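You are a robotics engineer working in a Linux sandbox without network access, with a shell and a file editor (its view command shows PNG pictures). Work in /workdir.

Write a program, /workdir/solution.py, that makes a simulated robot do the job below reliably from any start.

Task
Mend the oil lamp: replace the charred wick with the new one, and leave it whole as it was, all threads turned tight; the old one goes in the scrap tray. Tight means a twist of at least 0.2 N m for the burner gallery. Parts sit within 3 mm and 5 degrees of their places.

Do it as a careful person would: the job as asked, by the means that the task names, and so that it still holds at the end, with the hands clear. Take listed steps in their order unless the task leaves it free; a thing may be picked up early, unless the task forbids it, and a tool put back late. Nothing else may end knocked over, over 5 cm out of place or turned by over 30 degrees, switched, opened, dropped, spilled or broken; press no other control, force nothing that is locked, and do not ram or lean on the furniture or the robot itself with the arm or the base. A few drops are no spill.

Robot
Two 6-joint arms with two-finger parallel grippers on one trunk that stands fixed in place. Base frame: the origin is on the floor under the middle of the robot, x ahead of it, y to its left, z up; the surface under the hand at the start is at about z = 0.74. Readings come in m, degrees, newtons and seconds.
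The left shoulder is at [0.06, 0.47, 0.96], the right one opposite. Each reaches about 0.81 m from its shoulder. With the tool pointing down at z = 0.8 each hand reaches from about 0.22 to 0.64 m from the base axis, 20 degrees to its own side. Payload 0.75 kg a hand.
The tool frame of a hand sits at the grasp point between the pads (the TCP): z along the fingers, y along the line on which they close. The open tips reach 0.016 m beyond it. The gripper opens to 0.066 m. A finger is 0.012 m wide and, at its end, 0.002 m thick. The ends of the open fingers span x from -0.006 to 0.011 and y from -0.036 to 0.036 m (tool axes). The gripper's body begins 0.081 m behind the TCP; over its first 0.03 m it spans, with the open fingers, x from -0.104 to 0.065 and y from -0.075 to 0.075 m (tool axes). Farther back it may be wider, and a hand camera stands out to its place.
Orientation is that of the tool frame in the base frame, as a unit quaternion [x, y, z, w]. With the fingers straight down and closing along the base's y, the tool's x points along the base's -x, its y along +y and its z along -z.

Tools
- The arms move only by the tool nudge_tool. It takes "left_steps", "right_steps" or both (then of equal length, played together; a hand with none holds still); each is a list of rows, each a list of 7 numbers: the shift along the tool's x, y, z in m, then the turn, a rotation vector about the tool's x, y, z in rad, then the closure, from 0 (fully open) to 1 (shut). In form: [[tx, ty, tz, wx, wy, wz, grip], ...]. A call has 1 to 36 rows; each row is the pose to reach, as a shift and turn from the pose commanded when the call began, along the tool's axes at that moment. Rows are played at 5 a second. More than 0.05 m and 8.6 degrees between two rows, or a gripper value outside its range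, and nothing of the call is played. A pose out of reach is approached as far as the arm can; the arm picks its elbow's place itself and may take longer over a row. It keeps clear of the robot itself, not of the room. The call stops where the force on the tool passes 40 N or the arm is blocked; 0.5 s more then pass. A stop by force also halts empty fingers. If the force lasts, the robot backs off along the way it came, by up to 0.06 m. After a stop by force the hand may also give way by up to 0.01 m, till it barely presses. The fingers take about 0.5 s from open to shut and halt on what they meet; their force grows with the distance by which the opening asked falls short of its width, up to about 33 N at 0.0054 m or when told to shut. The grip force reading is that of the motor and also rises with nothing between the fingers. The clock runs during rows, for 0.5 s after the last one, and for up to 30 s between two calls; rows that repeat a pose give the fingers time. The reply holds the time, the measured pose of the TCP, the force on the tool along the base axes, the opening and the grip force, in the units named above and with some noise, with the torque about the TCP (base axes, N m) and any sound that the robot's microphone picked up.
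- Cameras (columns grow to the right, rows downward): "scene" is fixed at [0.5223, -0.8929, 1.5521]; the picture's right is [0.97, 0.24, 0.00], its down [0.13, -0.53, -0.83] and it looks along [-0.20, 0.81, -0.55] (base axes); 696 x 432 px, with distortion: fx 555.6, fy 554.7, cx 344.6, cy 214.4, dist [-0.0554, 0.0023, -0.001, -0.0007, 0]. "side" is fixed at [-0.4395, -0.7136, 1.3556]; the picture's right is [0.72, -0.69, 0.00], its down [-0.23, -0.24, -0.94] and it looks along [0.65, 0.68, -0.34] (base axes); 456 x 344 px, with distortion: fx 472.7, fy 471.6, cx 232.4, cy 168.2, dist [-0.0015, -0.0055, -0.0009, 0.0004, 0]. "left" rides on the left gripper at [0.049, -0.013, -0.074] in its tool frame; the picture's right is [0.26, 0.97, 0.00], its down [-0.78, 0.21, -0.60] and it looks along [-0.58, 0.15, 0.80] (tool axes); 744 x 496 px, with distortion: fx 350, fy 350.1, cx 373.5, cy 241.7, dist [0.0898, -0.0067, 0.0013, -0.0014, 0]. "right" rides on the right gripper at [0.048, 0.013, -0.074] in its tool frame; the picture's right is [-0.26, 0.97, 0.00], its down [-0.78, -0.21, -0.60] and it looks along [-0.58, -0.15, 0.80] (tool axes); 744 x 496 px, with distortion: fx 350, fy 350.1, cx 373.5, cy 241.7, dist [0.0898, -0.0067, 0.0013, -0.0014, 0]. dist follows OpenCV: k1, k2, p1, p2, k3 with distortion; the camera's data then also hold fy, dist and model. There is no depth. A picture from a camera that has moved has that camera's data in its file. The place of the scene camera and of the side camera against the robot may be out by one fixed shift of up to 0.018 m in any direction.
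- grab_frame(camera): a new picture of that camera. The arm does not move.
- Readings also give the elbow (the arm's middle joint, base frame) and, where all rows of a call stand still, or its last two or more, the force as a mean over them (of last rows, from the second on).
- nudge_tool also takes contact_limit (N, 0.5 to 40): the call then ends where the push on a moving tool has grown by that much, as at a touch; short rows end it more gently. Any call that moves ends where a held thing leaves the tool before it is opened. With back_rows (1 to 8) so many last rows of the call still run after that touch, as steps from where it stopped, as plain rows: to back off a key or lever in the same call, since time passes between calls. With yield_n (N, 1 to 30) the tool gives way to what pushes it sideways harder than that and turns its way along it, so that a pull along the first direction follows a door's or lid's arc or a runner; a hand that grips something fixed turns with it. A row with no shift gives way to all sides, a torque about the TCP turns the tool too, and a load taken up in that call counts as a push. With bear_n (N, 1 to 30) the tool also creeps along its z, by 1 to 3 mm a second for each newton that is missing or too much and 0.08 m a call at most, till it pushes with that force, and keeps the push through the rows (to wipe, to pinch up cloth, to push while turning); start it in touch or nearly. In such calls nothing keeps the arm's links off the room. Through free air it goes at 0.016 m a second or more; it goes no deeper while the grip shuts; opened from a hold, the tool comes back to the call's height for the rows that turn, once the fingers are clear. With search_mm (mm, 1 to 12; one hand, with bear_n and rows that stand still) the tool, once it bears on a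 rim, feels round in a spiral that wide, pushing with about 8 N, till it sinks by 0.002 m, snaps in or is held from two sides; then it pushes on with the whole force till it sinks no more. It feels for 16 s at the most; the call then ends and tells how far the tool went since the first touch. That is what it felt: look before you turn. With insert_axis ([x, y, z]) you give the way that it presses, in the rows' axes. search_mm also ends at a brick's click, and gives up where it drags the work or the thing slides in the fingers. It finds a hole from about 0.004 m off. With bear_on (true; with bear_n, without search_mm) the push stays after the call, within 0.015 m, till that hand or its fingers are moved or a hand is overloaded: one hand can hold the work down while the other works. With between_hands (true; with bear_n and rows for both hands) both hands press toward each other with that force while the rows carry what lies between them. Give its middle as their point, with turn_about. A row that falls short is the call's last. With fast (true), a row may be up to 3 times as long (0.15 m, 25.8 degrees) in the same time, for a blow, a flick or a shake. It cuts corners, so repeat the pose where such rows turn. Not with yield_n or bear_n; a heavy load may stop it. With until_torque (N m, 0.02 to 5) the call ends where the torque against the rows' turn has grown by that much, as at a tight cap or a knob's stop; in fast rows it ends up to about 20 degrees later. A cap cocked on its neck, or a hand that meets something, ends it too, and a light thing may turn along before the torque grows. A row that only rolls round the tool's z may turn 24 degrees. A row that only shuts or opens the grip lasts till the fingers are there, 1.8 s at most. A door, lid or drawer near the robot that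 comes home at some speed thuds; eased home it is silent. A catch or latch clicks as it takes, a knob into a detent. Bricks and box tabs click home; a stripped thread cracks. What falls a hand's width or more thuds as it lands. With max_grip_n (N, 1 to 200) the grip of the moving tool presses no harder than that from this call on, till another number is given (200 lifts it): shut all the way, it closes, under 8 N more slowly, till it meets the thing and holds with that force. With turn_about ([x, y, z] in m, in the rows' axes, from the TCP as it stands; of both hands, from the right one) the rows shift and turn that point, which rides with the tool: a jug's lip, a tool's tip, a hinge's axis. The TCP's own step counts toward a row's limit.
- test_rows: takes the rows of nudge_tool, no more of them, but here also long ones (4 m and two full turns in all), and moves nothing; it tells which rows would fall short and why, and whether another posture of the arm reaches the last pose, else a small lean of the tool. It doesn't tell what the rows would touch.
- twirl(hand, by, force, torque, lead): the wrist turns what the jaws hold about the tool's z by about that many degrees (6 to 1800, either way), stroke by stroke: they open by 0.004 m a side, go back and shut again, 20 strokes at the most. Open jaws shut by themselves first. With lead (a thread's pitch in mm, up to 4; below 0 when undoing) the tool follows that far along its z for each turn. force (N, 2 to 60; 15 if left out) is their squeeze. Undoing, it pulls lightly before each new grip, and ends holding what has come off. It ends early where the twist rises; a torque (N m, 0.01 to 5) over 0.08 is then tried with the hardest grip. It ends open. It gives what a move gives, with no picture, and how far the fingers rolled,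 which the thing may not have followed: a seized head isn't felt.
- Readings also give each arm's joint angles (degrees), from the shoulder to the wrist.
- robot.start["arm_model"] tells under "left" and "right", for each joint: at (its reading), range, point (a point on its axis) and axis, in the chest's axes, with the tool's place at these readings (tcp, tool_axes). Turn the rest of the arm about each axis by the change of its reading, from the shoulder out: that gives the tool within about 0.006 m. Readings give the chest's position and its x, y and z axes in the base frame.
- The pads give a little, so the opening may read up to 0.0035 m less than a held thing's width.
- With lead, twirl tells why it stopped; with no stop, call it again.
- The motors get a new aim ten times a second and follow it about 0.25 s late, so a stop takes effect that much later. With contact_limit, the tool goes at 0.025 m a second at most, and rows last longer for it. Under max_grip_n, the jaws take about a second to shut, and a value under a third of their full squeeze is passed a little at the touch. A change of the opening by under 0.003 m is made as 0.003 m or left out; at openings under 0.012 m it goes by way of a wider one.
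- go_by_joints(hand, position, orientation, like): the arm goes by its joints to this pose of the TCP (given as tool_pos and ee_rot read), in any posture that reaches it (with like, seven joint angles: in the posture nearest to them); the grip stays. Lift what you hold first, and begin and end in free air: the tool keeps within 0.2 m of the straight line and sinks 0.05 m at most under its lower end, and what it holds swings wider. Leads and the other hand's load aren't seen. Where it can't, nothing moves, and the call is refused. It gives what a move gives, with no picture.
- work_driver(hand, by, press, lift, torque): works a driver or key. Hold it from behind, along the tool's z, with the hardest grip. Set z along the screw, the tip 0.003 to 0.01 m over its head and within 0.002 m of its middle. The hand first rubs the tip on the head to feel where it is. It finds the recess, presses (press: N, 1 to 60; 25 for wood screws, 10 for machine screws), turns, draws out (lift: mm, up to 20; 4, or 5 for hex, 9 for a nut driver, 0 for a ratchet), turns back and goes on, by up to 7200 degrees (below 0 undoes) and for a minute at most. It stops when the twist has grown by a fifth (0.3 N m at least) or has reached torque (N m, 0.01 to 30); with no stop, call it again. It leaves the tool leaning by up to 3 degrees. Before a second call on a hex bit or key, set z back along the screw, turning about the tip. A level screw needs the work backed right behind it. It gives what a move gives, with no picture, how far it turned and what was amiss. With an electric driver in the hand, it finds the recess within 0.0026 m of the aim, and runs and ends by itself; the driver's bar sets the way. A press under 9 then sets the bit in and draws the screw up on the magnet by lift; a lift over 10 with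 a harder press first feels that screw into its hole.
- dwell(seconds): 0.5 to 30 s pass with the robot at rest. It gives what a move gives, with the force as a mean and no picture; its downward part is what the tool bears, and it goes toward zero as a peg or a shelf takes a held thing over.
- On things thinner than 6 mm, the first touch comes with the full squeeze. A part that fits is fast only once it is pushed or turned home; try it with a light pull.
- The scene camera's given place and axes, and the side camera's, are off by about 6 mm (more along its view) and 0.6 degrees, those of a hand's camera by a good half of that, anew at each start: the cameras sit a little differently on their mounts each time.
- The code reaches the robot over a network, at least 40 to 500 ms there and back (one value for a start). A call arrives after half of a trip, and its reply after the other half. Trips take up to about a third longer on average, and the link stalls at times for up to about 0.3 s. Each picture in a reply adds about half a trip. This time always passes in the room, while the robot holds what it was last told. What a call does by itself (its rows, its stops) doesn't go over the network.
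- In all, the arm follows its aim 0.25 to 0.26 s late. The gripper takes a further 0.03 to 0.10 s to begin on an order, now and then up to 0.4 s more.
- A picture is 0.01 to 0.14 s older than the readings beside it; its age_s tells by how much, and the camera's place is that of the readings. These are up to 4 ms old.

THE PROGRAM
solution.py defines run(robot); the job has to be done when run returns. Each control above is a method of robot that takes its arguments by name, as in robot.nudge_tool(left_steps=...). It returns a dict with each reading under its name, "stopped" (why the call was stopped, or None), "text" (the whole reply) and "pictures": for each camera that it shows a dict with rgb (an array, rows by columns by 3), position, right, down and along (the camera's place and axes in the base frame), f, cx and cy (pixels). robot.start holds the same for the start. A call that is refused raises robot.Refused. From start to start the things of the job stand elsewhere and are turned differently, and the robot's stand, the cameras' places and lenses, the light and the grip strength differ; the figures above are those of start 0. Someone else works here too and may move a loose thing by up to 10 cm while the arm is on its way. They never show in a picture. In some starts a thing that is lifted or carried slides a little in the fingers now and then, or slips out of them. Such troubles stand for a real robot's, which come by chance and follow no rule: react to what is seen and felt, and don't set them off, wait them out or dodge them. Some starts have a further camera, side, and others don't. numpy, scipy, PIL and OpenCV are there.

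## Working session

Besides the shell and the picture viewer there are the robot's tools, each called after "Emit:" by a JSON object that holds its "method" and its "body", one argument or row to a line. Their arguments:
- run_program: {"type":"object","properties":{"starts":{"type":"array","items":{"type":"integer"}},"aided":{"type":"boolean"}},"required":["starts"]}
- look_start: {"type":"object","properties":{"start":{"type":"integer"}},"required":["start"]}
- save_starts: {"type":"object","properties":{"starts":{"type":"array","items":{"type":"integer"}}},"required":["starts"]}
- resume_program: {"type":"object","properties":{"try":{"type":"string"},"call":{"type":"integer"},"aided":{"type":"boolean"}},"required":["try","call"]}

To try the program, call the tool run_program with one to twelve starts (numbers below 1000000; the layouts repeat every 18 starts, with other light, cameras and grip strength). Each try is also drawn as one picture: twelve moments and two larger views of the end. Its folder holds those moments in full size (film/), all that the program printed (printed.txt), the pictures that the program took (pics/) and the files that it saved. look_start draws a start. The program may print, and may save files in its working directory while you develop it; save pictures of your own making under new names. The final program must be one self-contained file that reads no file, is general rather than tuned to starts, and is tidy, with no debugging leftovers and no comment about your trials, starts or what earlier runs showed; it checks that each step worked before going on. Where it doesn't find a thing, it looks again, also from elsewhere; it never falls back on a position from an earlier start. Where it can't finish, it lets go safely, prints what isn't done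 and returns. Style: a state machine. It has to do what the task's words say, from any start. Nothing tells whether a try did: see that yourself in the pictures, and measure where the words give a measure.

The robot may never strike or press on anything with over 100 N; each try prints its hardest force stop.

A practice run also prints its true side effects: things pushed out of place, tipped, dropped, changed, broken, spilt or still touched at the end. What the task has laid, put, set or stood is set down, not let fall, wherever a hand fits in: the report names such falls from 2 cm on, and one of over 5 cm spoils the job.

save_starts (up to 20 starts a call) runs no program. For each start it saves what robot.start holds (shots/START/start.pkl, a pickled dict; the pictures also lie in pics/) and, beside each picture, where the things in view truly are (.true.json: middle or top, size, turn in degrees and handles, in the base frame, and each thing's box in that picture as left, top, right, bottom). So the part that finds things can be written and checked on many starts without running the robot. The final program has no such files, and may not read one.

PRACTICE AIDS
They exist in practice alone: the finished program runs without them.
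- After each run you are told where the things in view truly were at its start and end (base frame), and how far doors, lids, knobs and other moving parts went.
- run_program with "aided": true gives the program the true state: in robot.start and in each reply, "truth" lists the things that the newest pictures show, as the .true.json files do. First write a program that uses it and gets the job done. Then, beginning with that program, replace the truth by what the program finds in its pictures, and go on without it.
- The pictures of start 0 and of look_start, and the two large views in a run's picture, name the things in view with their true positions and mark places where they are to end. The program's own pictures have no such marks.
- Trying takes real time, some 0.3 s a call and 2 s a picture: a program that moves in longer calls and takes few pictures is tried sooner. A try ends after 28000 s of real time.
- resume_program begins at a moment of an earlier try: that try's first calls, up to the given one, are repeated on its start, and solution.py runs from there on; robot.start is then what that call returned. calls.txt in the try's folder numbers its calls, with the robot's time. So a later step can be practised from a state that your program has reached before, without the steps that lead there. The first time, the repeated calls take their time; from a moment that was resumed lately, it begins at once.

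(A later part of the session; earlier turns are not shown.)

```bash
cd /workdir; cat src/d_bench.py
```

```text
# ---------------------------------------------------------------- the bench

class Thing:
    """Something on the bench. It rests on another thing or is held by a hand, and moves with that."""

    def __init__(self, name, shape=None, bulk=()):
        self.name, self.shape = name, shape
        self.bulk = np.array(bulk, float).reshape(-1, 2) * MM      # upright cylinders round it: radius, height
        self.on, self.offset = None, None

    @property
    def pose(self):
        return self.offset if self.on is None else self.on.pose @ self.offset

    @property
    def middle(self):
        return self.pose.apply(UP * self.bulk[:, 1].max() / 2)

    def put(self, on, pose):
        self.on, self.offset = on, on.pose.inv() @ pose


class Part(Thing):
    """A part of the lamp. Lengths are given in mm, angles in degrees.

    looks: a test of its colours; seat: the height of its foot in the lamp; entry: where its foot is when its narrowest fit begins;
    grip: the height over its foot at which the pads take it; width: the opening that they then read;
    steady: the tilt from which it rocks back onto its foot; lamp_lean, mat_lean: how far the fingers
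    may lean while they hold it upright in the lamp and on the mat."""
    PAD = np.array([2.0, 0, 8.0]) * MM      # the middle of the pads in the tool frame

    def __init__(self, name, shape, looks, seat, entry, grip, width, steady=32, lamp_lean=36, mat_lean=45):
        super().__init__(name, shape, [shape.radius / MM, shape.height / MM])
        self.looks = looks
        self.seat, self.entry, self.grip, self.width = seat * MM, entry * MM, grip * MM, width * MM
        self.steady, self.lamp_lean, self.mat_lean = steady * DEG, lamp_lean * DEG, mat_lean * DEG
        self.hull = np.vstack([circle_edges(shape.radius, z, 10 * MM).at for z in np.linspace(0, shape.height, 3)])

    @property
    def top(self):
        return self.pose.p[2] + self.shape.foot_height(np.pi - self.pose.tilt)

    @property
    def falls(self):
        """The tilts at which it may come to rest when it falls over; the chimney may lean on something."""
        if self.shape is CHIMNEY:
            return np.array([55, 75, 95, 105]) * DEG
        return [np.pi] if self.shape is GALLERY else [self.shape.lying, np.pi]

    def held(self, lean):
        """Its pose in the tool frame when the fingers lean by that much against its axis.

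        Upside down it is taken by its foot. The gallery's axis has to be the wrist's."""
        axes, grip = tool_down(0, lean), self.grip if abs(lean) < 120 * DEG else 4 * MM
        return Pose(UP * grip - axes @ (self.PAD * [self.shape is not GALLERY, 1, 1]), axes).inv()

    @staticmethod
    def lean(held):
        return np.arctan2(held.R[2, 0], -held.R[2, 2])

    def opening(self, held):
        """How wide the fingers open to take it so. From the side they have to pass its flange."""
        if abs(self.lean(held)) < 40 * DEG:
            return min(self.width + 18 * MM, Hand.OPENING)
        return min(self.width + 12 * MM if self.shape is CHIMNEY else 2 * self.shape.radius + 10 * MM, Hand.OPENING)

    def landing(self, held):
        """The tilt at which it is let go when so held: near enough to upright if that can be, else on its side."""
        left = max(abs(self.lean(held)) - self.mat_lean, 0)
        return np.sign(self.lean(held)) * (left if left < self.steady else max(left, self.shape.lying))


class Bench:
    """What is known of the board and the things on it, and one Kalman filter for the places of the mat and
    the lamp (its first five states) and the errors of both arms."""
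    GOOD_FIT = 0.45                         # the share of its edges that shows a part where it should be,
    FAIR_FIT = 0.52                         # one that was just found, or the faint chimney aslant,
    CLEAR_FIT = 0.62                        # and any other that is found anywhere
    TURNS = np.array([0, 15, -15, 30, -30, 45, -45, 60, -60, 75, -75, 90, -90, 110, -110]) * DEG

    def __init__(self, hands):
        self.hands = hands
        self.mat = Thing("mat")
        self.lamp = Thing("lamp", LAMP, [(57, 64), (52, 82), (23, 95), (11, 128)])
        self.tray = Thing("scrap tray", bulk=[(62, 18)])
        self.old_wick = Part("charred wick", WICK, sooty, seat=92, entry=128, grip=25, width=27.4)
        self.new_wick = Part("new wick", WICK, pale, seat=92, entry=128, grip=25, width=27.4)
        self.tube = Part("wick tube", TUBE, grey, seat=95, entry=132, grip=18, width=33.4)
        self.spreader = Part("flame spreader", SPREADER, brassy, seat=114, entry=128, grip=29, width=30.3, steady=6)
        self.gallery = Part("burner gallery", GALLERY, brassy, seat=87, entry=113, grip=12, width=55.5, lamp_lean=0)
        self.chimney = Part("chimney", CHIMNEY, glassy, seat=104, entry=120, grip=110, width=38, steady=6, mat_lean=62)
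        self.burner = [self.tube, self.spreader, self.gallery, self.chimney]
        self.parts = [self.old_wick, self.new_wick] + self.burner
        for part in [self.old_wick] + self.burner:
            part.on, part.offset = self.lamp, Pose(UP * part.seat)
        self.state = np.zeros(5 + 18 * len(hands))
        self.cov = np.diag(np.r_[0.03, 0.15, 3 * DEG, 0.03, 0.03, np.tile(Hand.ERROR_SPREAD, len(hands))] ** 2)

    def known(self, without=()):
        return [thing for thing in [self.lamp, self.tray] + self.parts if thing.offset is not None
                and thing not in without]

    def stack(self):
        """The parts that sit in the lamp, from the bottom up."""
        return [part for part in self.parts if part.on is self.lamp]

    def in_the_way(self, part):
        """The parts that have to come out of the lamp before this one can go in or come out."""
        return [other for other in self.stack() if other is not part
                and (other.shape is part.shape or self.parts.index(other) > self.parts.index(part))]

    def at_lamp(self, place):
        return apart(place, self.lamp.pose.p) < 30 * MM

    def seated(self, part):
        """Whether the part sits upright in its place in the lamp, or the gallery anywhere on its thread."""
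        height = part.pose.p[2] - MAT_Z - part.seat
        return (apart(part.pose.p, self.lamp.pose.p) < 5 * MM and part.pose.upright
                and height < 3 * MM + THREAD_LENGTH * (part is self.gallery))

    def load(self, hand):
        return next((part for part in self.parts if part.on is hand), None)

    # ----- seeing

    def hidden_by(self, things):
        """A test for which points these things hide from an eye."""
        solids = [(thing.shape, thing.pose.inv()) for thing in things if thing.shape]

        def hidden(points, eye):
            return np.any([np.zeros(len(points), bool)]
                          + [shape.hides(into.apply(points), into.apply(eye)) for shape, into in solids], 0)
        return hidden

    def adopt(self, state):
        self.state = state.copy()
        self.mat.offset = Pose(np.r_[state[:2], MAT_Z], rot(UP * state[2]))
        self.lamp.offset = Pose(np.r_[state[3:5], MAT_Z])
        for hand, error in zip(self.hands, self.state[5:].reshape(-1, 18)):
            hand.error = error

    def centre_mat(self, pictures):
        """Place the mat along its length by its colour, since a single picture may show neither of its ends."""
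        mat = find_mat(pictures)
        if mat and abs(mat.p[1] - self.state[1]) > 15 * MM:
            self.adopt(np.r_[self.state[0], mat.p[1], self.state[2:]])

    def doubt_lamp(self, spread):
        self.cov[[3, 4], [3, 4]] += spread ** 2

    def calibrate(self, hand, pictures, rough=False, prior=None):
        """Correct the filter by the edges of the mat and the lamp in these pictures, all at once.

        Tells whether the edges are where they should be; if not, nothing changes."""
        before, size = (self.state, hand.local), len(self.state)
        mean, cov = prior or (self.state, self.cov)
        own, extra = 5 + 18 * self.hands.index(hand) + np.arange(18), 6 * len(pictures)
        prior_info = block_diag(np.linalg.inv(cov), np.diag(np.tile(Hand.LOCAL_SPREAD, len(pictures)) ** -2.0))
        change, maps = np.r_[self.state - mean, np.zeros(extra)], np.zeros((len(pictures), 11, size + extra))
        maps[:, 6:, :5] = np.eye(5)
        for k, picture in enumerate(pictures):
            maps[k][:6, np.r_[own, size + 6 * k + np.arange(6)]] = hand.camera_jacobian(picture.q)
        coarse = list(np.repeat([40, 28, 20, 14, 10, 7, 5], 2)) if rough else []
        for stage, spread in enumerate(coarse + [7, 4, 2, 1, 1]):
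            matches, wide = [], stage < len(coarse)
            for picture, hand.local, into in zip(pictures, change[size:].reshape(-1, 6), maps):
                hand.place(picture)
                jacobian, *rest = match_site(picture, self.mat.pose, self.lamp.pose,
                                             self.hidden_by(self.known([self.lamp])), spread, wide)
                matches.append((jacobian @ into, *rest))
            jacobian, offset, weight, is_mat = map(np.concatenate, zip(*matches))
            step, info = robust_step(jacobian, offset, weight, change, prior_info, spread * (1 if wide else 0.5))
            change = change + step
            self.adopt(mean + change[:size])
        agree = (weight > 0) & (abs(offset) < 1)
        agreed = (all(np.sum(agree & kind) >= 0.3 * np.sum(kind) - 12 for kind in (is_mat, ~is_mat))
                  and change @ prior_info @ change < 100 + extra * 3)
        if agreed:
            self.cov, hand.local = np.linalg.inv(info)[:size, :size], change[-6:]
            self.cov[own, own] += Hand.ERROR_DRIFT ** 2
        else:
            self.adopt(before[0])
            hand.local = before[1]
        hand.place(pictures[-1])
        return agreed

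    def look(self, hand):
        """Take a picture and find the hand's true pose by it. A lamp that has been moved is found again."""
        picture = hand.snapshot()
        if self.calibrate(hand, [picture]):
            return picture
        state, cov = self.state, self.cov.copy()
        for lamp in filter(None, [self.lamp.pose, find_lamp(picture, self.mat.pose)]):
            self.adopt(np.r_[state[:3], lamp.p[:2], state[5:]])
            self.doubt_lamp(20 * MM)
            if self.calibrate(hand, [picture], rough=True):
                break
            self.adopt(state)
            self.cov = cov.copy()
        return picture

    def fit(self, part, picture, guess, slack, tilt):
        return fit_part(picture, part.shape, guess, np.array(slack) * MM, tilt * DEG, self.hidden_by(self.known([part])))

    def measure(self, part, picture, slack, tilt=0.2, needed=GOOD_FIT):
        """Correct a part's pose by the picture; tells whether it is seen about where it should be."""
        pose, quality = self.fit(part, picture, part.pose, slack, tilt)
        if quality >= needed:
            part.put(part.on, pose)
        return quality >= needed

    def check(self, part, picture):
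        """Measure a part that is about to be taken, wherever the picture shows it; tells whether it does."""
        if not part.pose.upright:
            return self.measure(part, picture, (3, 3, 2), 2) or self.spot(part, picture)
        if part.on is self.lamp:
            return self.measure(part, picture, (1, 1, 0.5))
        return self.measure(part, picture, (3, 3, 0.3)) or self.spot(part, picture)

    def measure_held(self, part, picture):
        """Correct a held part's pose by the picture. It has mostly kept its place, but may have slid or swung."""
        pose, quality = self.fit(part, picture, part.pose, (0.7, 0.7, 1.5), 0.5)
        fits = [(pose, quality + 0.05), self.fit(part, picture, part.pose, (2, 2, 3), 2)]
        if max(quality for _, quality in fits) < 0.62:
            pads, across = part.on.pose.apply(Part.PAD), part.on.pose.R[:, 1]
            fits += [self.fit(part, picture, part.pose.turned_about(pads, across * swing * DEG), (3, 3, 5), 2.5)
                     for swing in (0, -3, 3, -7, 7, -12, 12, -18, 18)]
            fits += [self.fit(part, picture, part.pose.raised(-slide * MM), (2, 2, 4), 2) for slide in (10, 18, 26)]
        pose, quality = max(fits, key=lambda fit: fit[1])
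        if quality >= self.GOOD_FIT:
            part.put(part.on, pose)
        return quality >= self.GOOD_FIT

    def spot(self, thing, picture):
        """Look for the tray or a part, anywhere and in any pose; tells whether it is found."""
        pose = find_tray(picture) if thing is self.tray else self.locate(thing, picture)
        if pose:
            thing.put(self.lamp if self.at_lamp(pose.p) else self.mat, pose)
            if thing is self.old_wick and apart(thing.middle, self.tray.pose.p) < 35 * MM:
                thing.put(self.tray, pose)
        return pose is not None

    def locate(self, part, picture):
        """The pose in which the picture clearly shows the part, or None."""
        best = None, 0.0
        for guesses, slack, tilt in self.guesses(part, picture):
            fits = [self.fit(part, picture, guess, slack, tilt) for guess in guesses]
            fits.sort(key=lambda fit: -fit[1])
            fits += [self.fit(part, picture, pose, slack / 2, tilt / 2) for pose, _ in fits[:4]]
            for pose, quality in fits:
                needed = self.FAIR_FIT if part is self.chimney and not pose.upright else self.CLEAR_FIT
                if quality > max(needed, best[1]) and self.plausible(part, pose, picture):
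                    best = pose, quality
            if best[1] > 0.8:
                break
        return best[0]

    def guesses(self, part, picture):
        """Poses to try, with how far off they may be: standing on the board, caught in the lamp, fallen over."""
        shape, lamp = part.shape, self.lamp.pose.p
        places = self.mat.pose.apply(lattice(np.arange(-0.175, 0.18, 0.05), np.arange(-0.425, 0.43, 0.05), [0]))
        places[:, 2] = self.floor(places, 8 * MM)
        places, slack = places[picture.overlooks(places + UP * 15 * MM)], 1.5 + shape.height / MM / 50

        def best(tilts, count):
            poses = likely_poses(picture, shape, places, 25 * MM, tilts)
            return islice((pose for pose in poses if self.plausible(part, pose, picture)), count)

        yield best([0.0], 4), slack * np.array([1, 1, 0.15]), 0.2
        if picture.overlooks(lamp + UP * part.seat) and not self.in_the_way(part):
            yield [Pose(lamp + UP * height) for height in (part.seat, part.entry)], np.array([1.5, 1.5, 2]), 0.5
            yield [Pose(lamp + UP * (part.seat + shape.foot_height(tilt)), tilted(heading, tilt)) for heading, tilt
                   in lattice(np.arange(0, 360, 30), [9, 19, 28]) * DEG], np.array([6, 6, 4]), 3
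        yield best(part.falls, 24), slack * np.array([1, 1, 1.4 if shape is CHIMNEY else 0.5]), 4

    def plausible(self, part, pose, picture):
        """Whether the part in this pose would be mostly in view, have its colours, and not be inside another thing."""
        points = part.shape.edges(pose.inv().apply(picture.pose.p), 3 * MM).placed(pose).at
        shown = picture.shows(points)
        if shown.mean() < 0.6:
            return False
        uv, middle = picture.project(points[shown]), pose.apply(UP * part.shape.height / 2)
        inner = uv.mean(0) + (uv - uv.mean(0)) * np.resize([0.9, 0.75, 0.5, 0.85, 0.65], (len(uv), 1))
        if not (part is self.chimney and pose.tilt < 35 * DEG or part.looks(sample(picture.rgb, inner))):
            return False
        if self.at_lamp(pose.p):
            return pose.p[2] > MAT_Z + part.seat - 4 * MM
        others = self.known([part, self.tray])
        return (all(apart(middle, other.middle) > other.shape.radius + 0.4 * part.shape.radius for other in others)
                and self.hidden_by(others)(points, picture.pose.p).mean() < 0.3)

    def tray_surrounds(self, foot, picture):
        """Whether the picture shows the tray's red floor all round this place, as far as it shows it."""
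        points = foot + circle_edges(30 * MM, 0, 3 * MM).at
        points = points[picture.shows(points) & ~self.hidden_by(self.known())(points, picture.pose.p)]
        return np.sum(~like_tray(sample(picture.rgb, picture.project(points)))) <= 0.2 * len(points)

    def wick_in_tube(self, picture, height):
        """Whether the charred wick blackens the bore of the held tube at this height."""
        tube = self.tube.pose
        facing = bearing(tube.inv().apply(picture.pose.p)) + np.linspace(-0.6, 0.6, 9)
        wall, bore = (np.median(sample(picture.rgb, picture.project(tube.apply(swept(spot, facing)))))
                      for spot in ([17 * MM, 15 * MM], [-15.3 * MM, height]))
        return bore < 0.22 * wall

    # ----- keeping clear

    def clearance(self, poses, gap, load=None, without=(), tips=1.5 * MM):
        """The least room that the gripper, and the part that it holds, has at these poses of the tool.

        It has none if it is too near the floor; tips is the least height of the fingertips over that."""
        hull = gripper_hull(gap)
        over_floor = np.where(hull[:, 2] > -30 * MM, tips, 9 * MM)
        if load:
            hull, over_floor = np.vstack([hull, load.offset.apply(load.hull)]), np.r_[over_floor, [9 * MM] * len(load.hull)]
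        points = np.array([pose.apply(hull) for pose in poses])
        return 0.0 if np.any(points[..., 2] - self.floor(points, 15 * MM) < over_floor) else self.room(points, without)

    def room(self, points, without):
        """How near these points come to the leaflet, the robot's stand, and the things that no hand holds."""
        height = points[..., 2] - MAT_Z
        behind_board = MAT_HALF[0] + 25 * MM + 0.35 * height - self.mat.pose.inv().apply(points)[..., 0]
        room = [np.maximum(behind_board, height - BACKDROP_HEIGHT), np.max(points[..., ::2] - STAND_CORNER, -1)]
        for thing in self.known(without):
            if thing.on not in self.hands:
                own, lost = thing.pose.inv().apply(points), thing.on is None and thing in self.parts
                room += [np.maximum(apart(own, 0) - radius - 60 * MM * lost, abs(own[..., 2] - top / 2) - top / 2)
                         for radius, top in thing.bulk]
        return np.min(room)

    def floor(self, places, margin):
        """The height of the board at places that are within the margin of its mat, else that of the table."""
        return np.where(on_mat(self.mat.pose, places, -margin), MAT_Z, TABLE_Z)

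    def rise(self, part, foot):
        """How far a part has to go straight up from this place before it can be carried."""
        if not self.at_lamp(foot):
            return 60 * MM
        top = max([MAT_Z + LAMP.height] + [other.top for other in self.stack() if other is not part])
        return max(top - foot[2], 0) + 15 * MM

    def stance(self, hand, part, held, poses, strained, tips):
        """The best pose of the tool that has the part, so held, in one of these poses; or None.

        A strained one may have less room round it and the arm nearer to full stretch."""
        least, bend = (3 * MM, 24 * DEG) if strained else (6 * MM, 40 * DEG)
        foot, options = poses[0].p, []
        without = [part] + [thing for thing in self.known() if apart(foot, thing.pose.p) < 30 * MM]
        for pose in poses:
            tool, turn = pose @ held.inv(), abs(wrapped(pose.heading - hand.azimuth(foot)))
            room = self.clearance([tool], part.opening(held), without=without, tips=tips)
            if room > least and turn < 140 * DEG:
                options.append((min(room, 22 * MM) - turn * 8 * MM, tool))
        return next((tool for _, tool in sorted(options, key=lambda option: -option[0]) if hand.reaches(tool, bend)
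                     and hand.reaches(tool.raised(self.rise(part, foot)), bend - 6 * DEG)), None)

    def to_take(self, hand, part, pose, lean, strained=False):
        """The stance that takes the part from this pose. Across a tilted one the fingers close level, unless strained."""
        if np.sin(pose.tilt) < np.sin(5 * DEG):
            poses = [pose.facing(hand.azimuth(pose.p) + turn) for turn in self.TURNS]
        else:
            poses = [pose.facing(bearing(pose.R[:, 2]) + turn) @ Pose(R=rot(UP * spin * DEG))
                     for turn in (0, np.pi) for spin in ((0, 15, -15, 25, -25) if strained else (0,))]
        return self.stance(hand, part, part.held(lean), poses, strained, tips=1.5 * MM)

    def to_put(self, hand, part, held, place, strained=False):
        """The stance that puts the part, so held, down at this place."""
        poses = [part.shape.resting(place, heading, part.landing(held)) for heading in hand.azimuth(place) + self.TURNS]
        return self.stance(hand, part, held, poses, strained, tips=-5 * MM)

    def to_push(self, hand, part, step):
        """The pose from which the shut fingers push the part along the mat by this step, or None."""
        hull, way = part.pose.apply(part.hull), unit(step)
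        rooms = [self.room(hull + share * step, [part]) for share in (0, 0.25, 0.5, 1)]
        if (min(rooms) < min(rooms[0], 0) - MM or not on_mat(self.mat.pose, part.middle + np.outer([0, 1], step)).all()
                or part is self.chimney and part.pose.upright):
            return None
        along = abs(way @ part.pose.R[:, 2])
        reach = min(part.shape.height / 2 / (along + 1e-3), part.shape.radius / np.sqrt(1.001 - along ** 2))
        behind = np.r_[(part.middle - way * reach)[:2], MAT_Z + 6 * MM]
        for lean, turn in lattice(np.array([0, 20, 36]) * DEG, self.TURNS):
            axes = tool_down(hand.azimuth(behind) + turn, lean)
            starts = (Pose(behind - way * back * MM - axes @ FINGERTIP, axes) for back in (10, 18, 26))
            start = next((pose for pose in starts if self.clearance([pose], 0) > 4 * MM), None)
            stroke = start and [start.raised(40 * MM), start, start.shifted(step / 2), start.shifted(step)]
            if stroke and self.clearance(stroke, 0, without=[part]) > 4 * MM and all(map(hand.reaches, stroke)):
                return start
        return None

    def route(self, hand, goal):
        """Waypoints that take the hand up, across and down to the goal, no higher than is safe; or None.

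        Where it cannot go straight across, it goes by way of a place above the board."""
        gap, load = hand.gap, self.load(hand)

        def free(pose):
            return self.clearance([pose], gap, load) > 10 * MM and hand.reaches(pose, 15 * DEG)

        def open_between(a, b):
            way = [a.plus(b.minus(a) * share) for share in np.linspace(0, 1, 21)[1:]]
            return (self.clearance(way[2:-1:4], gap, load) > 14 * MM and self.clearance(way[1:-2], gap, load) > 14 * MM
                    and hand.joints_along(way, hand.joints_for(a, hand.chain.rest)))

        ups, overs = (list(filter(free, map(end.raised, np.arange(0, 0.27, 0.015)))) for end in (hand.pose, goal))
        for up, over in sorted(((a, b) for a in ups for b in overs), key=lambda ab: ab[0].p[2] + ab[1].p[2]):
            if open_between(up, over):
                return [up, over, goal]
        places = self.mat.pose.apply(lattice([-0.12, -0.05, 0.02], np.arange(-0.2, 0.21, 0.1), [0.22, 0.3]))
        for place in sorted(places, key=lambda p: np.linalg.norm(p - hand.pose.p) + np.linalg.norm(p - goal.p)):
            via = Pose(place, tool_down(hand.azimuth(place)))
            up = free(via) and next((pose for pose in ups[::2] if open_between(pose, via)), None)
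            over = up and next((pose for pose in overs[::2] if open_between(via, pose)), None)
            if over:
                return [up, via, over, goal]
        return None
```

```bash
cd /workdir; sed -n 1,290p src/e_job.py
```

```text
# ---------------------------------------------------------------- the job

class State(Enum):
    SURVEY = auto()
    CHOOSE = auto()
    SEARCH = auto()
    PUSH = auto()
    GRASP = auto()
    UNSCREW = auto()
    LOOSEN = auto()
    LIFT = auto()
    SET_DOWN = auto()
    INSERT = auto()
    TIGHTEN = auto()
    RECOVER = auto()
    FINISH = auto()


class Job:
    """The state machine. Each state is the method of that name, which returns the next state."""
    MOST_STEPS, MOST_REPEATS = 200, 4       # states in all; times that the same trouble may come
    MOST_PUSHES = 6
    LEANS = np.outer([0, 10, 20, 28, 36, 45, 53, 62, 75, 90, 104, 118, 135, 150], [1, -1]).ravel()[1:] * DEG
    ROLL_LIMIT = 140 * DEG
    ELBOW_ROOM = 150 * MM                   # round a part, within which another one may be in the hand's way
    TIGHT = 0.36                            # N m as read at the wrist

    def __init__(self, robot):
        self.robot = robot
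        self.hands = [Hand(robot, "left"), Hand(robot, "right")]
        self.bench = Bench(self.hands)
        self.hand, self.calibrated = self.hands[0], []
        self.part = self.origin = self.goal = None      # what is being moved, what it rested on, what it is to rest on
        self.due = None                                 # the part that this move is for
        self.lean, self.pushes = 0.0, 0
        self.threaded = self.tight = True

    def run(self):
        state, troubles = State.SURVEY, Counter()
        for _ in range(self.MOST_STEPS):
            try:
                state = getattr(self, state.name.lower())()
            except (Trouble, self.robot.Refused) as trouble:
                print("%s: %s" % (state.name.lower(), trouble))
                troubles[str(trouble)] += 1
                state = State.RECOVER if troubles[str(trouble)] < self.MOST_REPEATS else State.FINISH
            if state is State.FINISH:
                break
        self.finish()

    # ----- getting about

    def travel(self, goal):
        way = self.bench.route(self.hand, goal)
        if way is None:
            raise Trouble("no clear way for the %s hand" % self.hand.name)
        self.hand.move(*way)

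    def draw_up(self):
        """Go straight up until the hand, and what it holds, is clear of everything."""
        hand, bench = self.hand, self.bench
        poses = [hand.pose.raised(lift) for lift in np.arange(0.03, 0.2, 0.01)]
        poses = [pose for pose in poses if hand.reaches(pose, 15 * DEG)] or [hand.pose]
        hand.move(next((pose for pose in poses if bench.clearance([pose], hand.gap, bench.load(hand)) > 15 * MM),
                       poses[-1]), speed=0.04, learn=False)

    def aside(self, hand, forward=0.24, inward=0.05, heading=0.0):
        """A pose above everything on the bench, given from the hand's shoulder."""
        side = -np.sign(hand.chain.shoulder[1])
        return Pose(hand.chain.shoulder * [1, 1, 0] + [forward, side * inward, MAT_Z + 0.32], tool_down(side * heading))

    def view(self, aim, turn, back, height, lean=0.0):
        """Go to face a place from that far back, or farther if need be; tells whether there is such a pose."""
        hand = self.hand
        heading = hand.azimuth(aim) + turn
        for extra in lattice(np.arange(0, 0.3, 0.05), [0, 0.06]):
            place = aim * [1, 1, 0] - (back + extra[0]) * ahead(heading - turn / 2) + UP * (MAT_Z + height + extra[1])
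            pose = Pose(place, tool_down(heading, lean))
            if self.bench.clearance([pose], hand.gap, self.bench.load(hand)) > 25 * MM and hand.reaches(pose):
                way = self.bench.route(hand, pose)
                if way:
                    hand.move(*way)
                    return True
        return False

    def use(self, hand):
        """Make this the working hand: the other one goes aside, and this one learns its errors."""
        if hand is not self.hand:
            self.travel(self.aside(self.hand))
            self.hand = hand
        if hand not in self.calibrated:
            self.calibrate()
            self.calibrated.append(hand)

    def calibrate(self):
        """Look at the lamp from several sides, fitting all pictures so far after each one."""
        hand, bench = self.hand, self.bench
        pictures, prior = self.find_board()
        for turn, back, height, lean in ((-25, 0.15, 0.22, 0), (25, 0.14, 0.14, 12), (-50, 0.1, 0.2, 0), (0, 0.1, 0.3, 0)):
            if self.view(bench.lamp.pose.p, turn * DEG, back, height, lean * DEG):
                picture = hand.snapshot()
                if not self.calibrated:
                    bench.centre_mat(pictures + [picture])
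                if bench.calibrate(hand, pictures + [picture], True, prior):
                    pictures.append(picture)
        if len(pictures) < 3:
            raise Trouble("the %s camera does not make out the lamp" % hand.name)

    def find_board(self):
        """Look from one side after another until the mat and the lamp are made out.

        Gives that picture in a list, and what the filter held before it."""
        hand, bench = self.hand, self.bench
        for forward, inward, heading in ((0.24, 0.17, 60), (0.22, 0.3, 35), (0.2, 0.1, 35), (0.22, 0.36, 75), (0.2, 0.25, 5)):
            hand.move(self.aside(hand, forward, inward, heading * DEG))
            picture = hand.snapshot()
            if not self.calibrated:
                mat = find_mat([picture])
                lamp = mat and find_lamp(picture, mat)
                if not lamp:
                    continue
                bench.adopt(np.r_[mat.p[:2], 0, lamp.p[:2], bench.state[5:]])
            prior = bench.state, bench.cov
            if bench.calibrate(hand, [picture], rough=True):
                return [picture], prior
        raise Trouble("the lamp is not found")

    def find(self, thing):
        """Look for a thing where it last was, then all over the board, from one side after another."""
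        bench = self.bench
        aims = list(bench.mat.pose.apply(lattice([0.04, -0.11], [-0.07, -0.21, 0.07, 0.21, -0.35, 0.35], [0])))
        if thing.offset:
            aims = [thing.pose.p] + sorted(aims, key=lambda aim: apart(aim, thing.pose.p))
        last, height = (thing.on, thing.offset), 0.29 if thing is bench.chimney else 0.21
        for turn in np.array([0, 40, -40]) * DEG:
            for aim in aims:
                if self.view(aim, turn, 0.3 * height, height) and bench.spot(thing, bench.look(self.hand)):
                    if thing.pose.upright or self.confirm(thing, turn, height):
                        return
                    thing.on, thing.offset = last
        raise Trouble("the %s is not found" % thing.name)

    def confirm(self, part, turn, height):
        """Whether a part that was seen aslant from this side is seen so from another one, too."""
        for side in np.array([35, -35]) * DEG:
            if self.view(part.middle, turn + side, 0.25 * height, height):
                if self.bench.measure(part, self.bench.look(self.hand), (3, 3, 2), 2, needed=Bench.FAIR_FIT):
                    return True
        return False

    # ----- planning

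    def end_of(self, part):
        """What the part is to rest on in the end, and where its foot then is."""
        if part is self.bench.old_wick:
            return self.bench.tray, self.bench.tray.pose.p + UP * TRAY_FLOOR
        return self.bench.lamp, self.bench.lamp.pose.p + UP * part.seat

    def missing(self):
        """The parts that are not yet as they should be, in the order in which they go to their ends."""
        bench = self.bench
        return [part for part in bench.parts if part.on is not self.end_of(part)[0]
                or part.on is bench.lamp and not bench.seated(part) or part is bench.gallery and not self.tight]

    def way_to_carry(self, part, pose, to_end, strained=False):
        """The hand and the lean of its fingers that take the part from this pose, and to its end if asked; or None."""
        bench = self.bench
        most = part.lamp_lean if to_end or bench.at_lamp(pose.p) and pose.upright else max(pose.tilt + 25 * DEG, 45 * DEG)
        ways = [(hand, lean) for lean in self.LEANS if pose.tilt - 50 * DEG < abs(lean) < most + DEG for hand in self.hands]
        for hand, lean in sorted(ways, key=lambda way: abs(way[1]) + 25 * DEG * (way[0] is not self.hand)):
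            if bench.to_take(hand, part, pose, lean, strained) and (
                    not to_end or bench.to_put(hand, part, part.held(lean), self.end_of(part)[1], strained)):
                return hand, lean
        return None

    def way_to_push(self, part):
        """The hand, its pose and its stroke that push the part to where it can be taken."""
        steps = [length * ahead(heading) for length in (0.05, 0.075, 0.1) for heading in np.arange(0, 360, 20) * DEG]
        if part.on is self.bench.mat and self.pushes <= self.MOST_PUSHES:
            for hand in sorted(self.hands, key=lambda hand: hand is not self.hand):
                for step in steps:
                    start = self.bench.to_push(hand, part, step)
                    if start and self.way_to_carry(part, part.pose.shifted(0.8 * step), False, strained=True):
                        return hand, start, step
        raise Trouble("neither hand can take the " + part.name)

    def free_place(self):
        """A place on the mat for the held part: out of the way, and if possible one from which it can be taken on."""
        hand, bench, part = self.hand, self.bench, self.part
        places = bench.mat.pose.apply(lattice(*(np.arange(-half + 0.035, half - 0.035, 0.015) for half in MAT_HALF), [0]))
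        lying = abs(part.landing(part.offset)) > part.steady
        reach = np.hypot(part.shape.radius, part.shape.height / 2) if lying else part.shape.radius
        if part is bench.old_wick:
            cost = np.max([apart(places, either.chain.shoulder) for either in self.hands], 0)
        else:
            wanted = [0.05, 0.11, 0] if part is bench.chimney and not lying else [-0.04, 0.17, 0]
            cost = apart(places, bench.lamp.pose.p + np.array(wanted) * [1, np.sign(hand.chain.shoulder[1]), 1])
        for other in bench.known([part]):
            distance, tall = apart(places, other.pose.p), max(other.bulk[:, 1].max(), part.shape.height) > 60 * MM
            cost += 2 * np.maximum((120 if tall or other is bench.tray else 80) * MM - distance, 0)
            cost[distance < other.bulk[0, 0] + reach + 15 * MM] = np.inf
        if part is not self.due:
            cost[apart(places, self.due.middle) < self.ELBOW_ROOM + 15 * MM] = np.inf
        places = [places[i] for i in np.argsort(cost) if cost[i] < np.inf]
        for place in places[:200]:
            tool = bench.to_put(hand, part, part.offset, place)
            way = tool and self.way_to_carry(part, tool @ part.offset if lying else Pose(place), not lying)
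            if way and abs(part.landing(part.held(way[1]))) < part.steady:
                return place
        for place in places:
            if bench.to_put(hand, part, part.offset, place, strained=True):
                return place
        raise Trouble("no place to put down the " + part.name)

    # ----- handling

    def holds(self):
        return self.hand.closure == 1 and self.hand.gap > 12 * MM

    def check_hold(self):
        """Make sure that the part is still in the fingers, and see how it sits there."""
        if not self.holds():
            raise Trouble("the %s has left the fingers" % self.part.name)
        picture = self.bench.look(self.hand)
        if not self.bench.measure_held(self.part, picture):
            print("the %s is hard to make out in the fingers" % self.part.name)
        return picture

    def take_hold(self):
        """Shut the fingers on the part, which they centre and square up between them."""
        hand, part = self.hand, self.part
        pose = part.pose
        hand.shut()
        widest = part.width if pose.upright else max(part.width, 2 * part.shape.radius)
        if not self.holds() or not part.width - 3.5 * MM < hand.gap < widest + 3.5 * MM:
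            raise Trouble("the %s is not in the fingers" % part.name)
        held = hand.pose.inv() @ (Pose(pose.p) if pose.upright else pose)
        part.on, part.offset = hand, Pose(held.p * [1, 0, 1], rot([0, np.arctan2(held.R[0, 2], held.R[2, 2]), 0]))

    def above(self, tool):
        """The tool's pose raised till the fingertips are clear of the part and of what it sits among."""
        among = self.bench.stack() if self.part.on is self.bench.lamp else [self.part]
        return tool.raised(max(part.top for part in among) + 30 * MM - tool.p[2])

    def release(self, on, pose):
        """Let go of the part, which is to have this pose, draw back and see that it has; gives the next state."""
        hand, part = self.hand, self.part
        hand.relax()
        hand.open(max(hand.gap + 14 * MM, part.opening(hand.pose.inv() @ pose) - 4 * MM))
        part.put(on, pose)
        hand.move(self.above(hand.pose), speed=0.05)
        hand.open()
        seen = self.bench.measure(part, self.bench.look(hand), (1.5, 1.5, 1.5 if on is self.bench.lamp else 0.3))
        return State.CHOOSE if seen else State.SEARCH

    def regrip(self, roll, height):
        """Take the gallery, whose foot is at that height in the lamp, anew with the wrist at this roll."""
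        hand, bench, part = self.hand, self.bench, self.part
        hand.relax()
        hand.open()
        part.on, part.offset = bench.lamp, Pose(UP * height)
        hand.twist(roll - hand.roll)
        bench.doubt_lamp(1.5 * MM)
        bench.look(hand)
        hand.settle(part.pose.facing(hand.pose.heading) @ part.held(0).inv(), within=0.7 * MM)
        self.take_hold()

    def press(self, force=7.0):
        """Bear down on the held part, so that the lamp does not turn with it."""
        self.hand.follow([self.hand.pose], push=force)

    def comes_up(self):
        """Whether the held part follows a short pull; if not, it is let down again."""
        hand = self.hand
        hand.relax()
        start = hand.pose
        for pull in (4 * MM, 7 * MM):
            hand.move(start.raised(pull), speed=0.02, learn=False)
            if hand.wrench[2] < -6.5:
                break
            if hand.pose.p[2] - start.p[2] > 2.5 * MM:
                return True
        hand.move(start, speed=0.02, learn=False)
        self.bench.doubt_lamp(2 * MM)
        return False

    # ----- the states
```

```bash
cd /workdir; sed -n 291,540p src/e_job.py; sed -n 76,105p src/b_vision.py
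```

```text
    def survey(self):
        self.hands[1].move(self.aside(self.hands[1]))
        self.use(self.hands[0])
        picture = self.bench.look(self.hand)
        for thing in (self.bench.tray, self.bench.new_wick):
            if not self.bench.spot(thing, picture):
                self.find(thing)
        return State.CHOOSE

    def choose(self):
        """Decide from where the parts are which one to move next, where to, and with which hand.

        What has fallen over is stood up first; what sits in the lamp above the next part due is put aside,
        and so are its neighbours if they leave the hand no room."""
        bench, missing = self.bench, self.missing()
        if not missing:
            return State.FINISH
        fallen = [part for part in missing if part.on is bench.mat and not part.pose.upright]
        in_the_way = bench.in_the_way(missing[0])
        self.part = self.due = due = (fallen or in_the_way or missing[:1])[-1]
        ends = [False] if fallen or in_the_way else [True, False]
        moves = [(due, to_end, strained) for strained in (False, True) for to_end in ends]
        for other in sorted(missing, key=lambda other: apart(other.middle, due.middle) - other.shape.height / 2):
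            if other is not due and other.on is bench.mat and apart(other.middle, due.middle) < self.ELBOW_ROOM:
                moves += [(other, False, False), (other, False, True)]
        for part, to_end, strained in moves:
            way = self.way_to_carry(part, part.pose, to_end, strained)
            if way:
                self.use(way[0])
                self.part, self.goal, self.lean = part, self.end_of(part)[0] if to_end else bench.mat, way[1]
                return State.GRASP
        return State.PUSH

    def search(self):
        """Look for the part. Until it is found it rests on nothing, and the hand keeps clear of its last place."""
        self.part.on, self.part.offset = None, self.part.pose
        self.find(self.part)
        return State.CHOOSE

    def push(self):
        """Push a part that no hand can take along the mat, to where one can."""
        self.pushes += 1
        hand, start, step = self.way_to_push(self.part)
        self.use(hand)
        self.travel(self.above(start))
        self.bench.look(hand)
        hand.shut()
        hand.settle(self.above(start), within=0.8 * MM)
        if not hand.lower(start, 15 * MM):
            hand.move(start.shifted(step), speed=0.025, learn=False)
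        self.draw_up()
        hand.open()
        return State.SEARCH

    def grasp(self):
        hand, bench, part = self.hand, self.bench, self.part
        for approach in range(2):
            grasp = bench.to_take(hand, part, part.pose, self.lean) or bench.to_take(hand, part, part.pose, self.lean, True)
            if grasp is None:
                return State.CHOOSE
            if approach == 0:
                self.travel(self.above(grasp))
                before, picture = part.pose, bench.look(hand)
                if not bench.check(part, picture):
                    raise Trouble("the %s is not where it was" % part.name)
                if apart(before.p, part.pose.p) > 10 * MM or before.R[:, 2] @ part.pose.R[:, 2] < np.cos(10 * DEG):
                    return State.CHOOSE
        hand.open(part.opening(part.held(self.lean)))
        hand.move(self.above(grasp), speed=0.05)
        hand.settle(self.above(grasp), within=0.8 * MM)
        if hand.lower(grasp.raised(1 * MM), 15 * MM):
            raise Trouble("the fingers met something beside the " + part.name)
        hand.settle(grasp, within=0.8 * MM, tries=2)
        self.origin, seated = part.on, bench.seated(part)
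        self.take_hold()
        if part is bench.gallery and seated:
            return State.TIGHTEN if self.goal is bench.lamp else State.UNSCREW if self.threaded else State.LIFT
        return State.LOOSEN if part is bench.tube and seated and bench.old_wick.on is bench.lamp else State.LIFT

    def unscrew(self):
        hand, part = self.hand, self.part
        needed, turned = 2 * np.pi * THREAD_LENGTH / PITCH + 110 * DEG, 0.0
        self.tight = False
        for _ in range(8):
            self.press()
            if turned == 0:
                for step in (5 * DEG, 10 * DEG, 10 * DEG):
                    hand.twist(step)
                    turned += step
            stroke = min(self.ROLL_LIMIT - hand.roll, max(needed - turned, self.ROLL_LIMIT))
            hand.twist(stroke)
            turned += stroke
            if turned > needed - 10 * DEG and self.comes_up():
                self.threaded = False
                part.put(hand, self.bench.lamp.pose.raised(part.seat + THREAD_LENGTH + 4 * MM).facing(hand.pose.heading))
                return State.LIFT
            self.regrip(-self.ROLL_LIMIT, part.seat + min(turned / (2 * np.pi) * PITCH, THREAD_LENGTH))
        raise Trouble("the gallery does not come off its thread")

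    def loosen(self):
        """Draw the tube up a little. If the wick clings in it, circle so that the centre tube pushes it off."""
        hand, bench = self.hand, self.bench
        hand.relax()
        start = hand.pose
        for radius in np.array([2.5, 3, 3.5, 3.5, 4, 4]) * MM:
            hand.move(start.raised(18 * MM), speed=0.03)
            if not bench.wick_in_tube(self.check_hold(), 26 * MM):
                return State.LIFT
            low = start.raised(8 * MM)
            hand.move(low, *(low.shifted(radius * ahead(angle)) for angle in np.arange(9) * np.pi / 4), low,
                      speed=0.02, learn=False)
            bench.doubt_lamp(1 * MM)
        hand.lower(start.raised(-3 * MM), 3 * MM)
        raise Trouble("the wick clings in its tube")

    def lift(self):
        hand, bench, part = self.hand, self.bench, self.part
        from_lamp = self.origin is bench.lamp
        top = hand.pose.raised(bench.rise(part, part.pose.p) if from_lamp else 15 * MM)
        if from_lamp and not self.comes_up():
            hand.open(hand.gap + 14 * MM)
            raise Trouble("the %s sticks in the lamp" % part.name)
        hand.move(top, speed=0.05)
        bench.doubt_lamp(1 * MM)
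        if part is bench.gallery and from_lamp:
            hand.twist(-hand.roll)
        picture = self.check_hold()
        if part is bench.tube and from_lamp and bench.old_wick.on is bench.lamp and bench.wick_in_tube(picture, 12 * MM):
            print("the wick has come along with its tube, which goes back")
            self.goal = bench.lamp
        return State.INSERT if self.goal is bench.lamp else State.SET_DOWN

    def set_down(self):
        hand, bench, part = self.hand, self.bench, self.part
        place = self.free_place() if self.goal is bench.mat else self.end_of(part)[1]
        for approach in range(2):
            pose = bench.to_put(hand, part, part.offset, place) or bench.to_put(hand, part, part.offset, place, True)
            if pose is None:
                self.goal = bench.mat
                return State.SET_DOWN
            if approach == 0:
                self.travel(pose.raised(25 * MM))
                picture = self.check_hold()
                if self.goal is bench.tray and not bench.tray_surrounds(place, picture):
                    self.find(bench.tray)
                    return State.SET_DOWN
        hand.move(pose.raised(5 * MM), speed=0.05)
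        if not hand.lower(pose.raised(-9 * MM), 2.5 * MM):
            raise Trouble("nothing bears the " + part.name)
        lying = abs(part.landing(part.offset)) > part.steady
        return self.release(self.goal, part.pose if lying else Pose(np.r_[part.pose.p[:2], place[2]]).facing(pose.heading))

    def insert(self):
        """Lower the part onto the lamp. Where it catches, lift it a little, look, and try again close by."""
        hand, bench, part = self.hand, self.bench, self.part
        guide = {bench.tube: bench.stack()[:1], bench.gallery: [bench.tube]}.get(part, [bench.lamp])[0]
        seat, rest = self.end_of(part)[1], part.seat + THREAD_LENGTH * (part is bench.gallery)
        pose = bench.to_put(hand, part, part.offset, seat) or bench.to_put(hand, part, part.offset, seat, True)
        if pose is None or abs(part.lean(part.offset)) > part.lamp_lean + 5 * DEG:
            self.goal = bench.mat
            return State.SET_DOWN

        def holding_at(height, shift=0.0):
            centre = (guide if height > part.entry - 6 * MM else bench.lamp).pose.p
            return Pose(np.r_[centre[:2], MAT_Z + height] + shift).facing(pose.heading) @ part.offset.inv()

        self.travel(holding_at(part.seat + bench.rise(part, seat)))
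        self.check_hold()
        if hand.lower(holding_at(part.entry + 4 * MM), 10 * MM):
            hand.move(hand.pose.raised(4 * MM), speed=0.03, learn=False)
        for attempt in range(12):
            self.check_hold()
            height = part.pose.p[2] - MAT_Z
            shift = 0.5 * MM * np.sqrt(max(attempt - 1, 0)) * ahead(2.4 * attempt)
            hand.settle(holding_at(height, shift), part.offset.p, tries=6 if height > part.entry else 2)
            caught = (height > part.entry - 3 * MM and hand.lower(hand.pose.raised(part.entry - 4 * MM - height), 4.5 * MM)
                      or hand.lower(holding_at(rest + 3 * MM), 7 * MM) or hand.lower(holding_at(rest - 8 * MM), 3 * MM))
            bench.doubt_lamp(0.7 * MM)
            if caught:
                self.check_hold()
                if part.pose.p[2] - MAT_Z < rest + 2 * MM:
                    break
            hand.move(hand.pose.raised(4 * MM), speed=0.03, learn=False)
        else:
            raise Trouble("the %s does not go into its place" % part.name)
        if part is bench.gallery:
            return State.TIGHTEN
        return self.release(bench.lamp, bench.lamp.pose.raised(part.seat).facing(pose.heading))

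    def tighten(self):
        hand, bench, part = self.hand, self.bench, self.part
        self.threaded, turned = True, 0.0
        for _ in range(8):
            self.press(4.0)
            before = hand.roll
            ran = hand.twist(-self.ROLL_LIMIT - hand.roll, until_torque=0.15)
            turned += before - hand.roll
            if not ran:
                self.press()
                while hand.wrench[5] < self.TIGHT and hand.roll > -self.ROLL_LIMIT - 25 * DEG:
                    hand.twist(-2 * DEG)
                if hand.wrench[5] >= self.TIGHT:
                    self.tight = True
                    break
            self.regrip(self.ROLL_LIMIT, part.seat + max(THREAD_LENGTH - turned / (2 * np.pi) * PITCH, 0))
        else:
            raise Trouble("the gallery does not get tight")
        hand.relax()
        hand.open()
        hand.twist(-hand.roll)
        bench.doubt_lamp(1.5 * MM)
        return self.release(bench.lamp, bench.lamp.pose.raised(part.seat).facing(hand.pose.heading))

    def recover(self):
        """Get the hand clear. A part that is still held is put down unless it is seated; any other is looked for."""
        hand, bench, part = self.hand, self.bench, self.part
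        if part is None:
            return State.SURVEY
        if part.on is hand:
            if self.holds() and not bench.seated(part):
                self.draw_up()
                self.goal = bench.mat
                return State.SET_DOWN
            below = bench.lamp.pose.raised(part.seat) if bench.at_lamp(part.pose.p) else Pose(np.r_[part.pose.p[:2], MAT_Z])
            part.on, part.offset = None, below
        hand.relax()
        hand.open(max(hand.gap, part.width + 14 * MM))
        self.draw_up()
        hand.open()
        return State.SEARCH

    def finish(self):
        """Put down what is still held, take the hand away and tell what is not done."""
        bench = self.bench
        try:
            if self.part and self.recover() is State.SET_DOWN:
                self.set_down()
            self.travel(self.aside(self.hand))
        except (Trouble, self.robot.Refused) as trouble:
            print("finish: %s" % trouble)
        for part in self.missing() if bench.tray.offset else bench.parts[:2]:
            loose = part is bench.gallery and part.on is bench.lamp
            print("not done: the %s is not %s" % (part.name, "tight" if loose else "in its place"))


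def run(robot):
    Job(robot).run()
    return Pose(data["position"], Rotation.from_matrix(axes).as_matrix())


class Picture:
    """One picture of a hand's camera. Its pose and the tool's are set by the hand that took it."""

    def __init__(self, data, gain):
        self.rgb = cv2.GaussianBlur((data["rgb"] * gain).astype(np.float32), (0, 0), 0.6)
        self.focal = np.array([data["f"], data.get("fy", data["f"])])
        self.centre = np.array([data["cx"], data["cy"]])
        self.dist = np.array(data.get("dist", np.zeros(5)), float)
        self.size = np.array(self.rgb.shape[1::-1])
        self.pose = self.tool = self.q = None
        self.gap = 0.0
        self.fields = {}
        self.fingers = np.zeros(self.rgb.shape[:2], np.float32)

    def project(self, points, camera=None):
        camera = camera or self.pose
        local = (points - camera.p) @ camera.R
        depth = np.maximum(local[..., 2], 1e-3)
        x, y = local[..., 0] / depth, local[..., 1] / depth
        k1, k2, p1, p2, k3 = self.dist
        r2 = np.minimum(x * x + y * y, 3.0)
        grow = 1 + r2 * (k1 + r2 * (k2 + r2 * k3))
        uv = np.stack([x * grow + 2 * p1 * x * y + p2 * (r2 + 2 * x * x),
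                       y * grow + 2 * p2 * x * y + p1 * (r2 + 2 * y * y)], -1)
        return np.clip(uv, -20, 20) * self.focal + self.centre

    def rays(self, uv):
```

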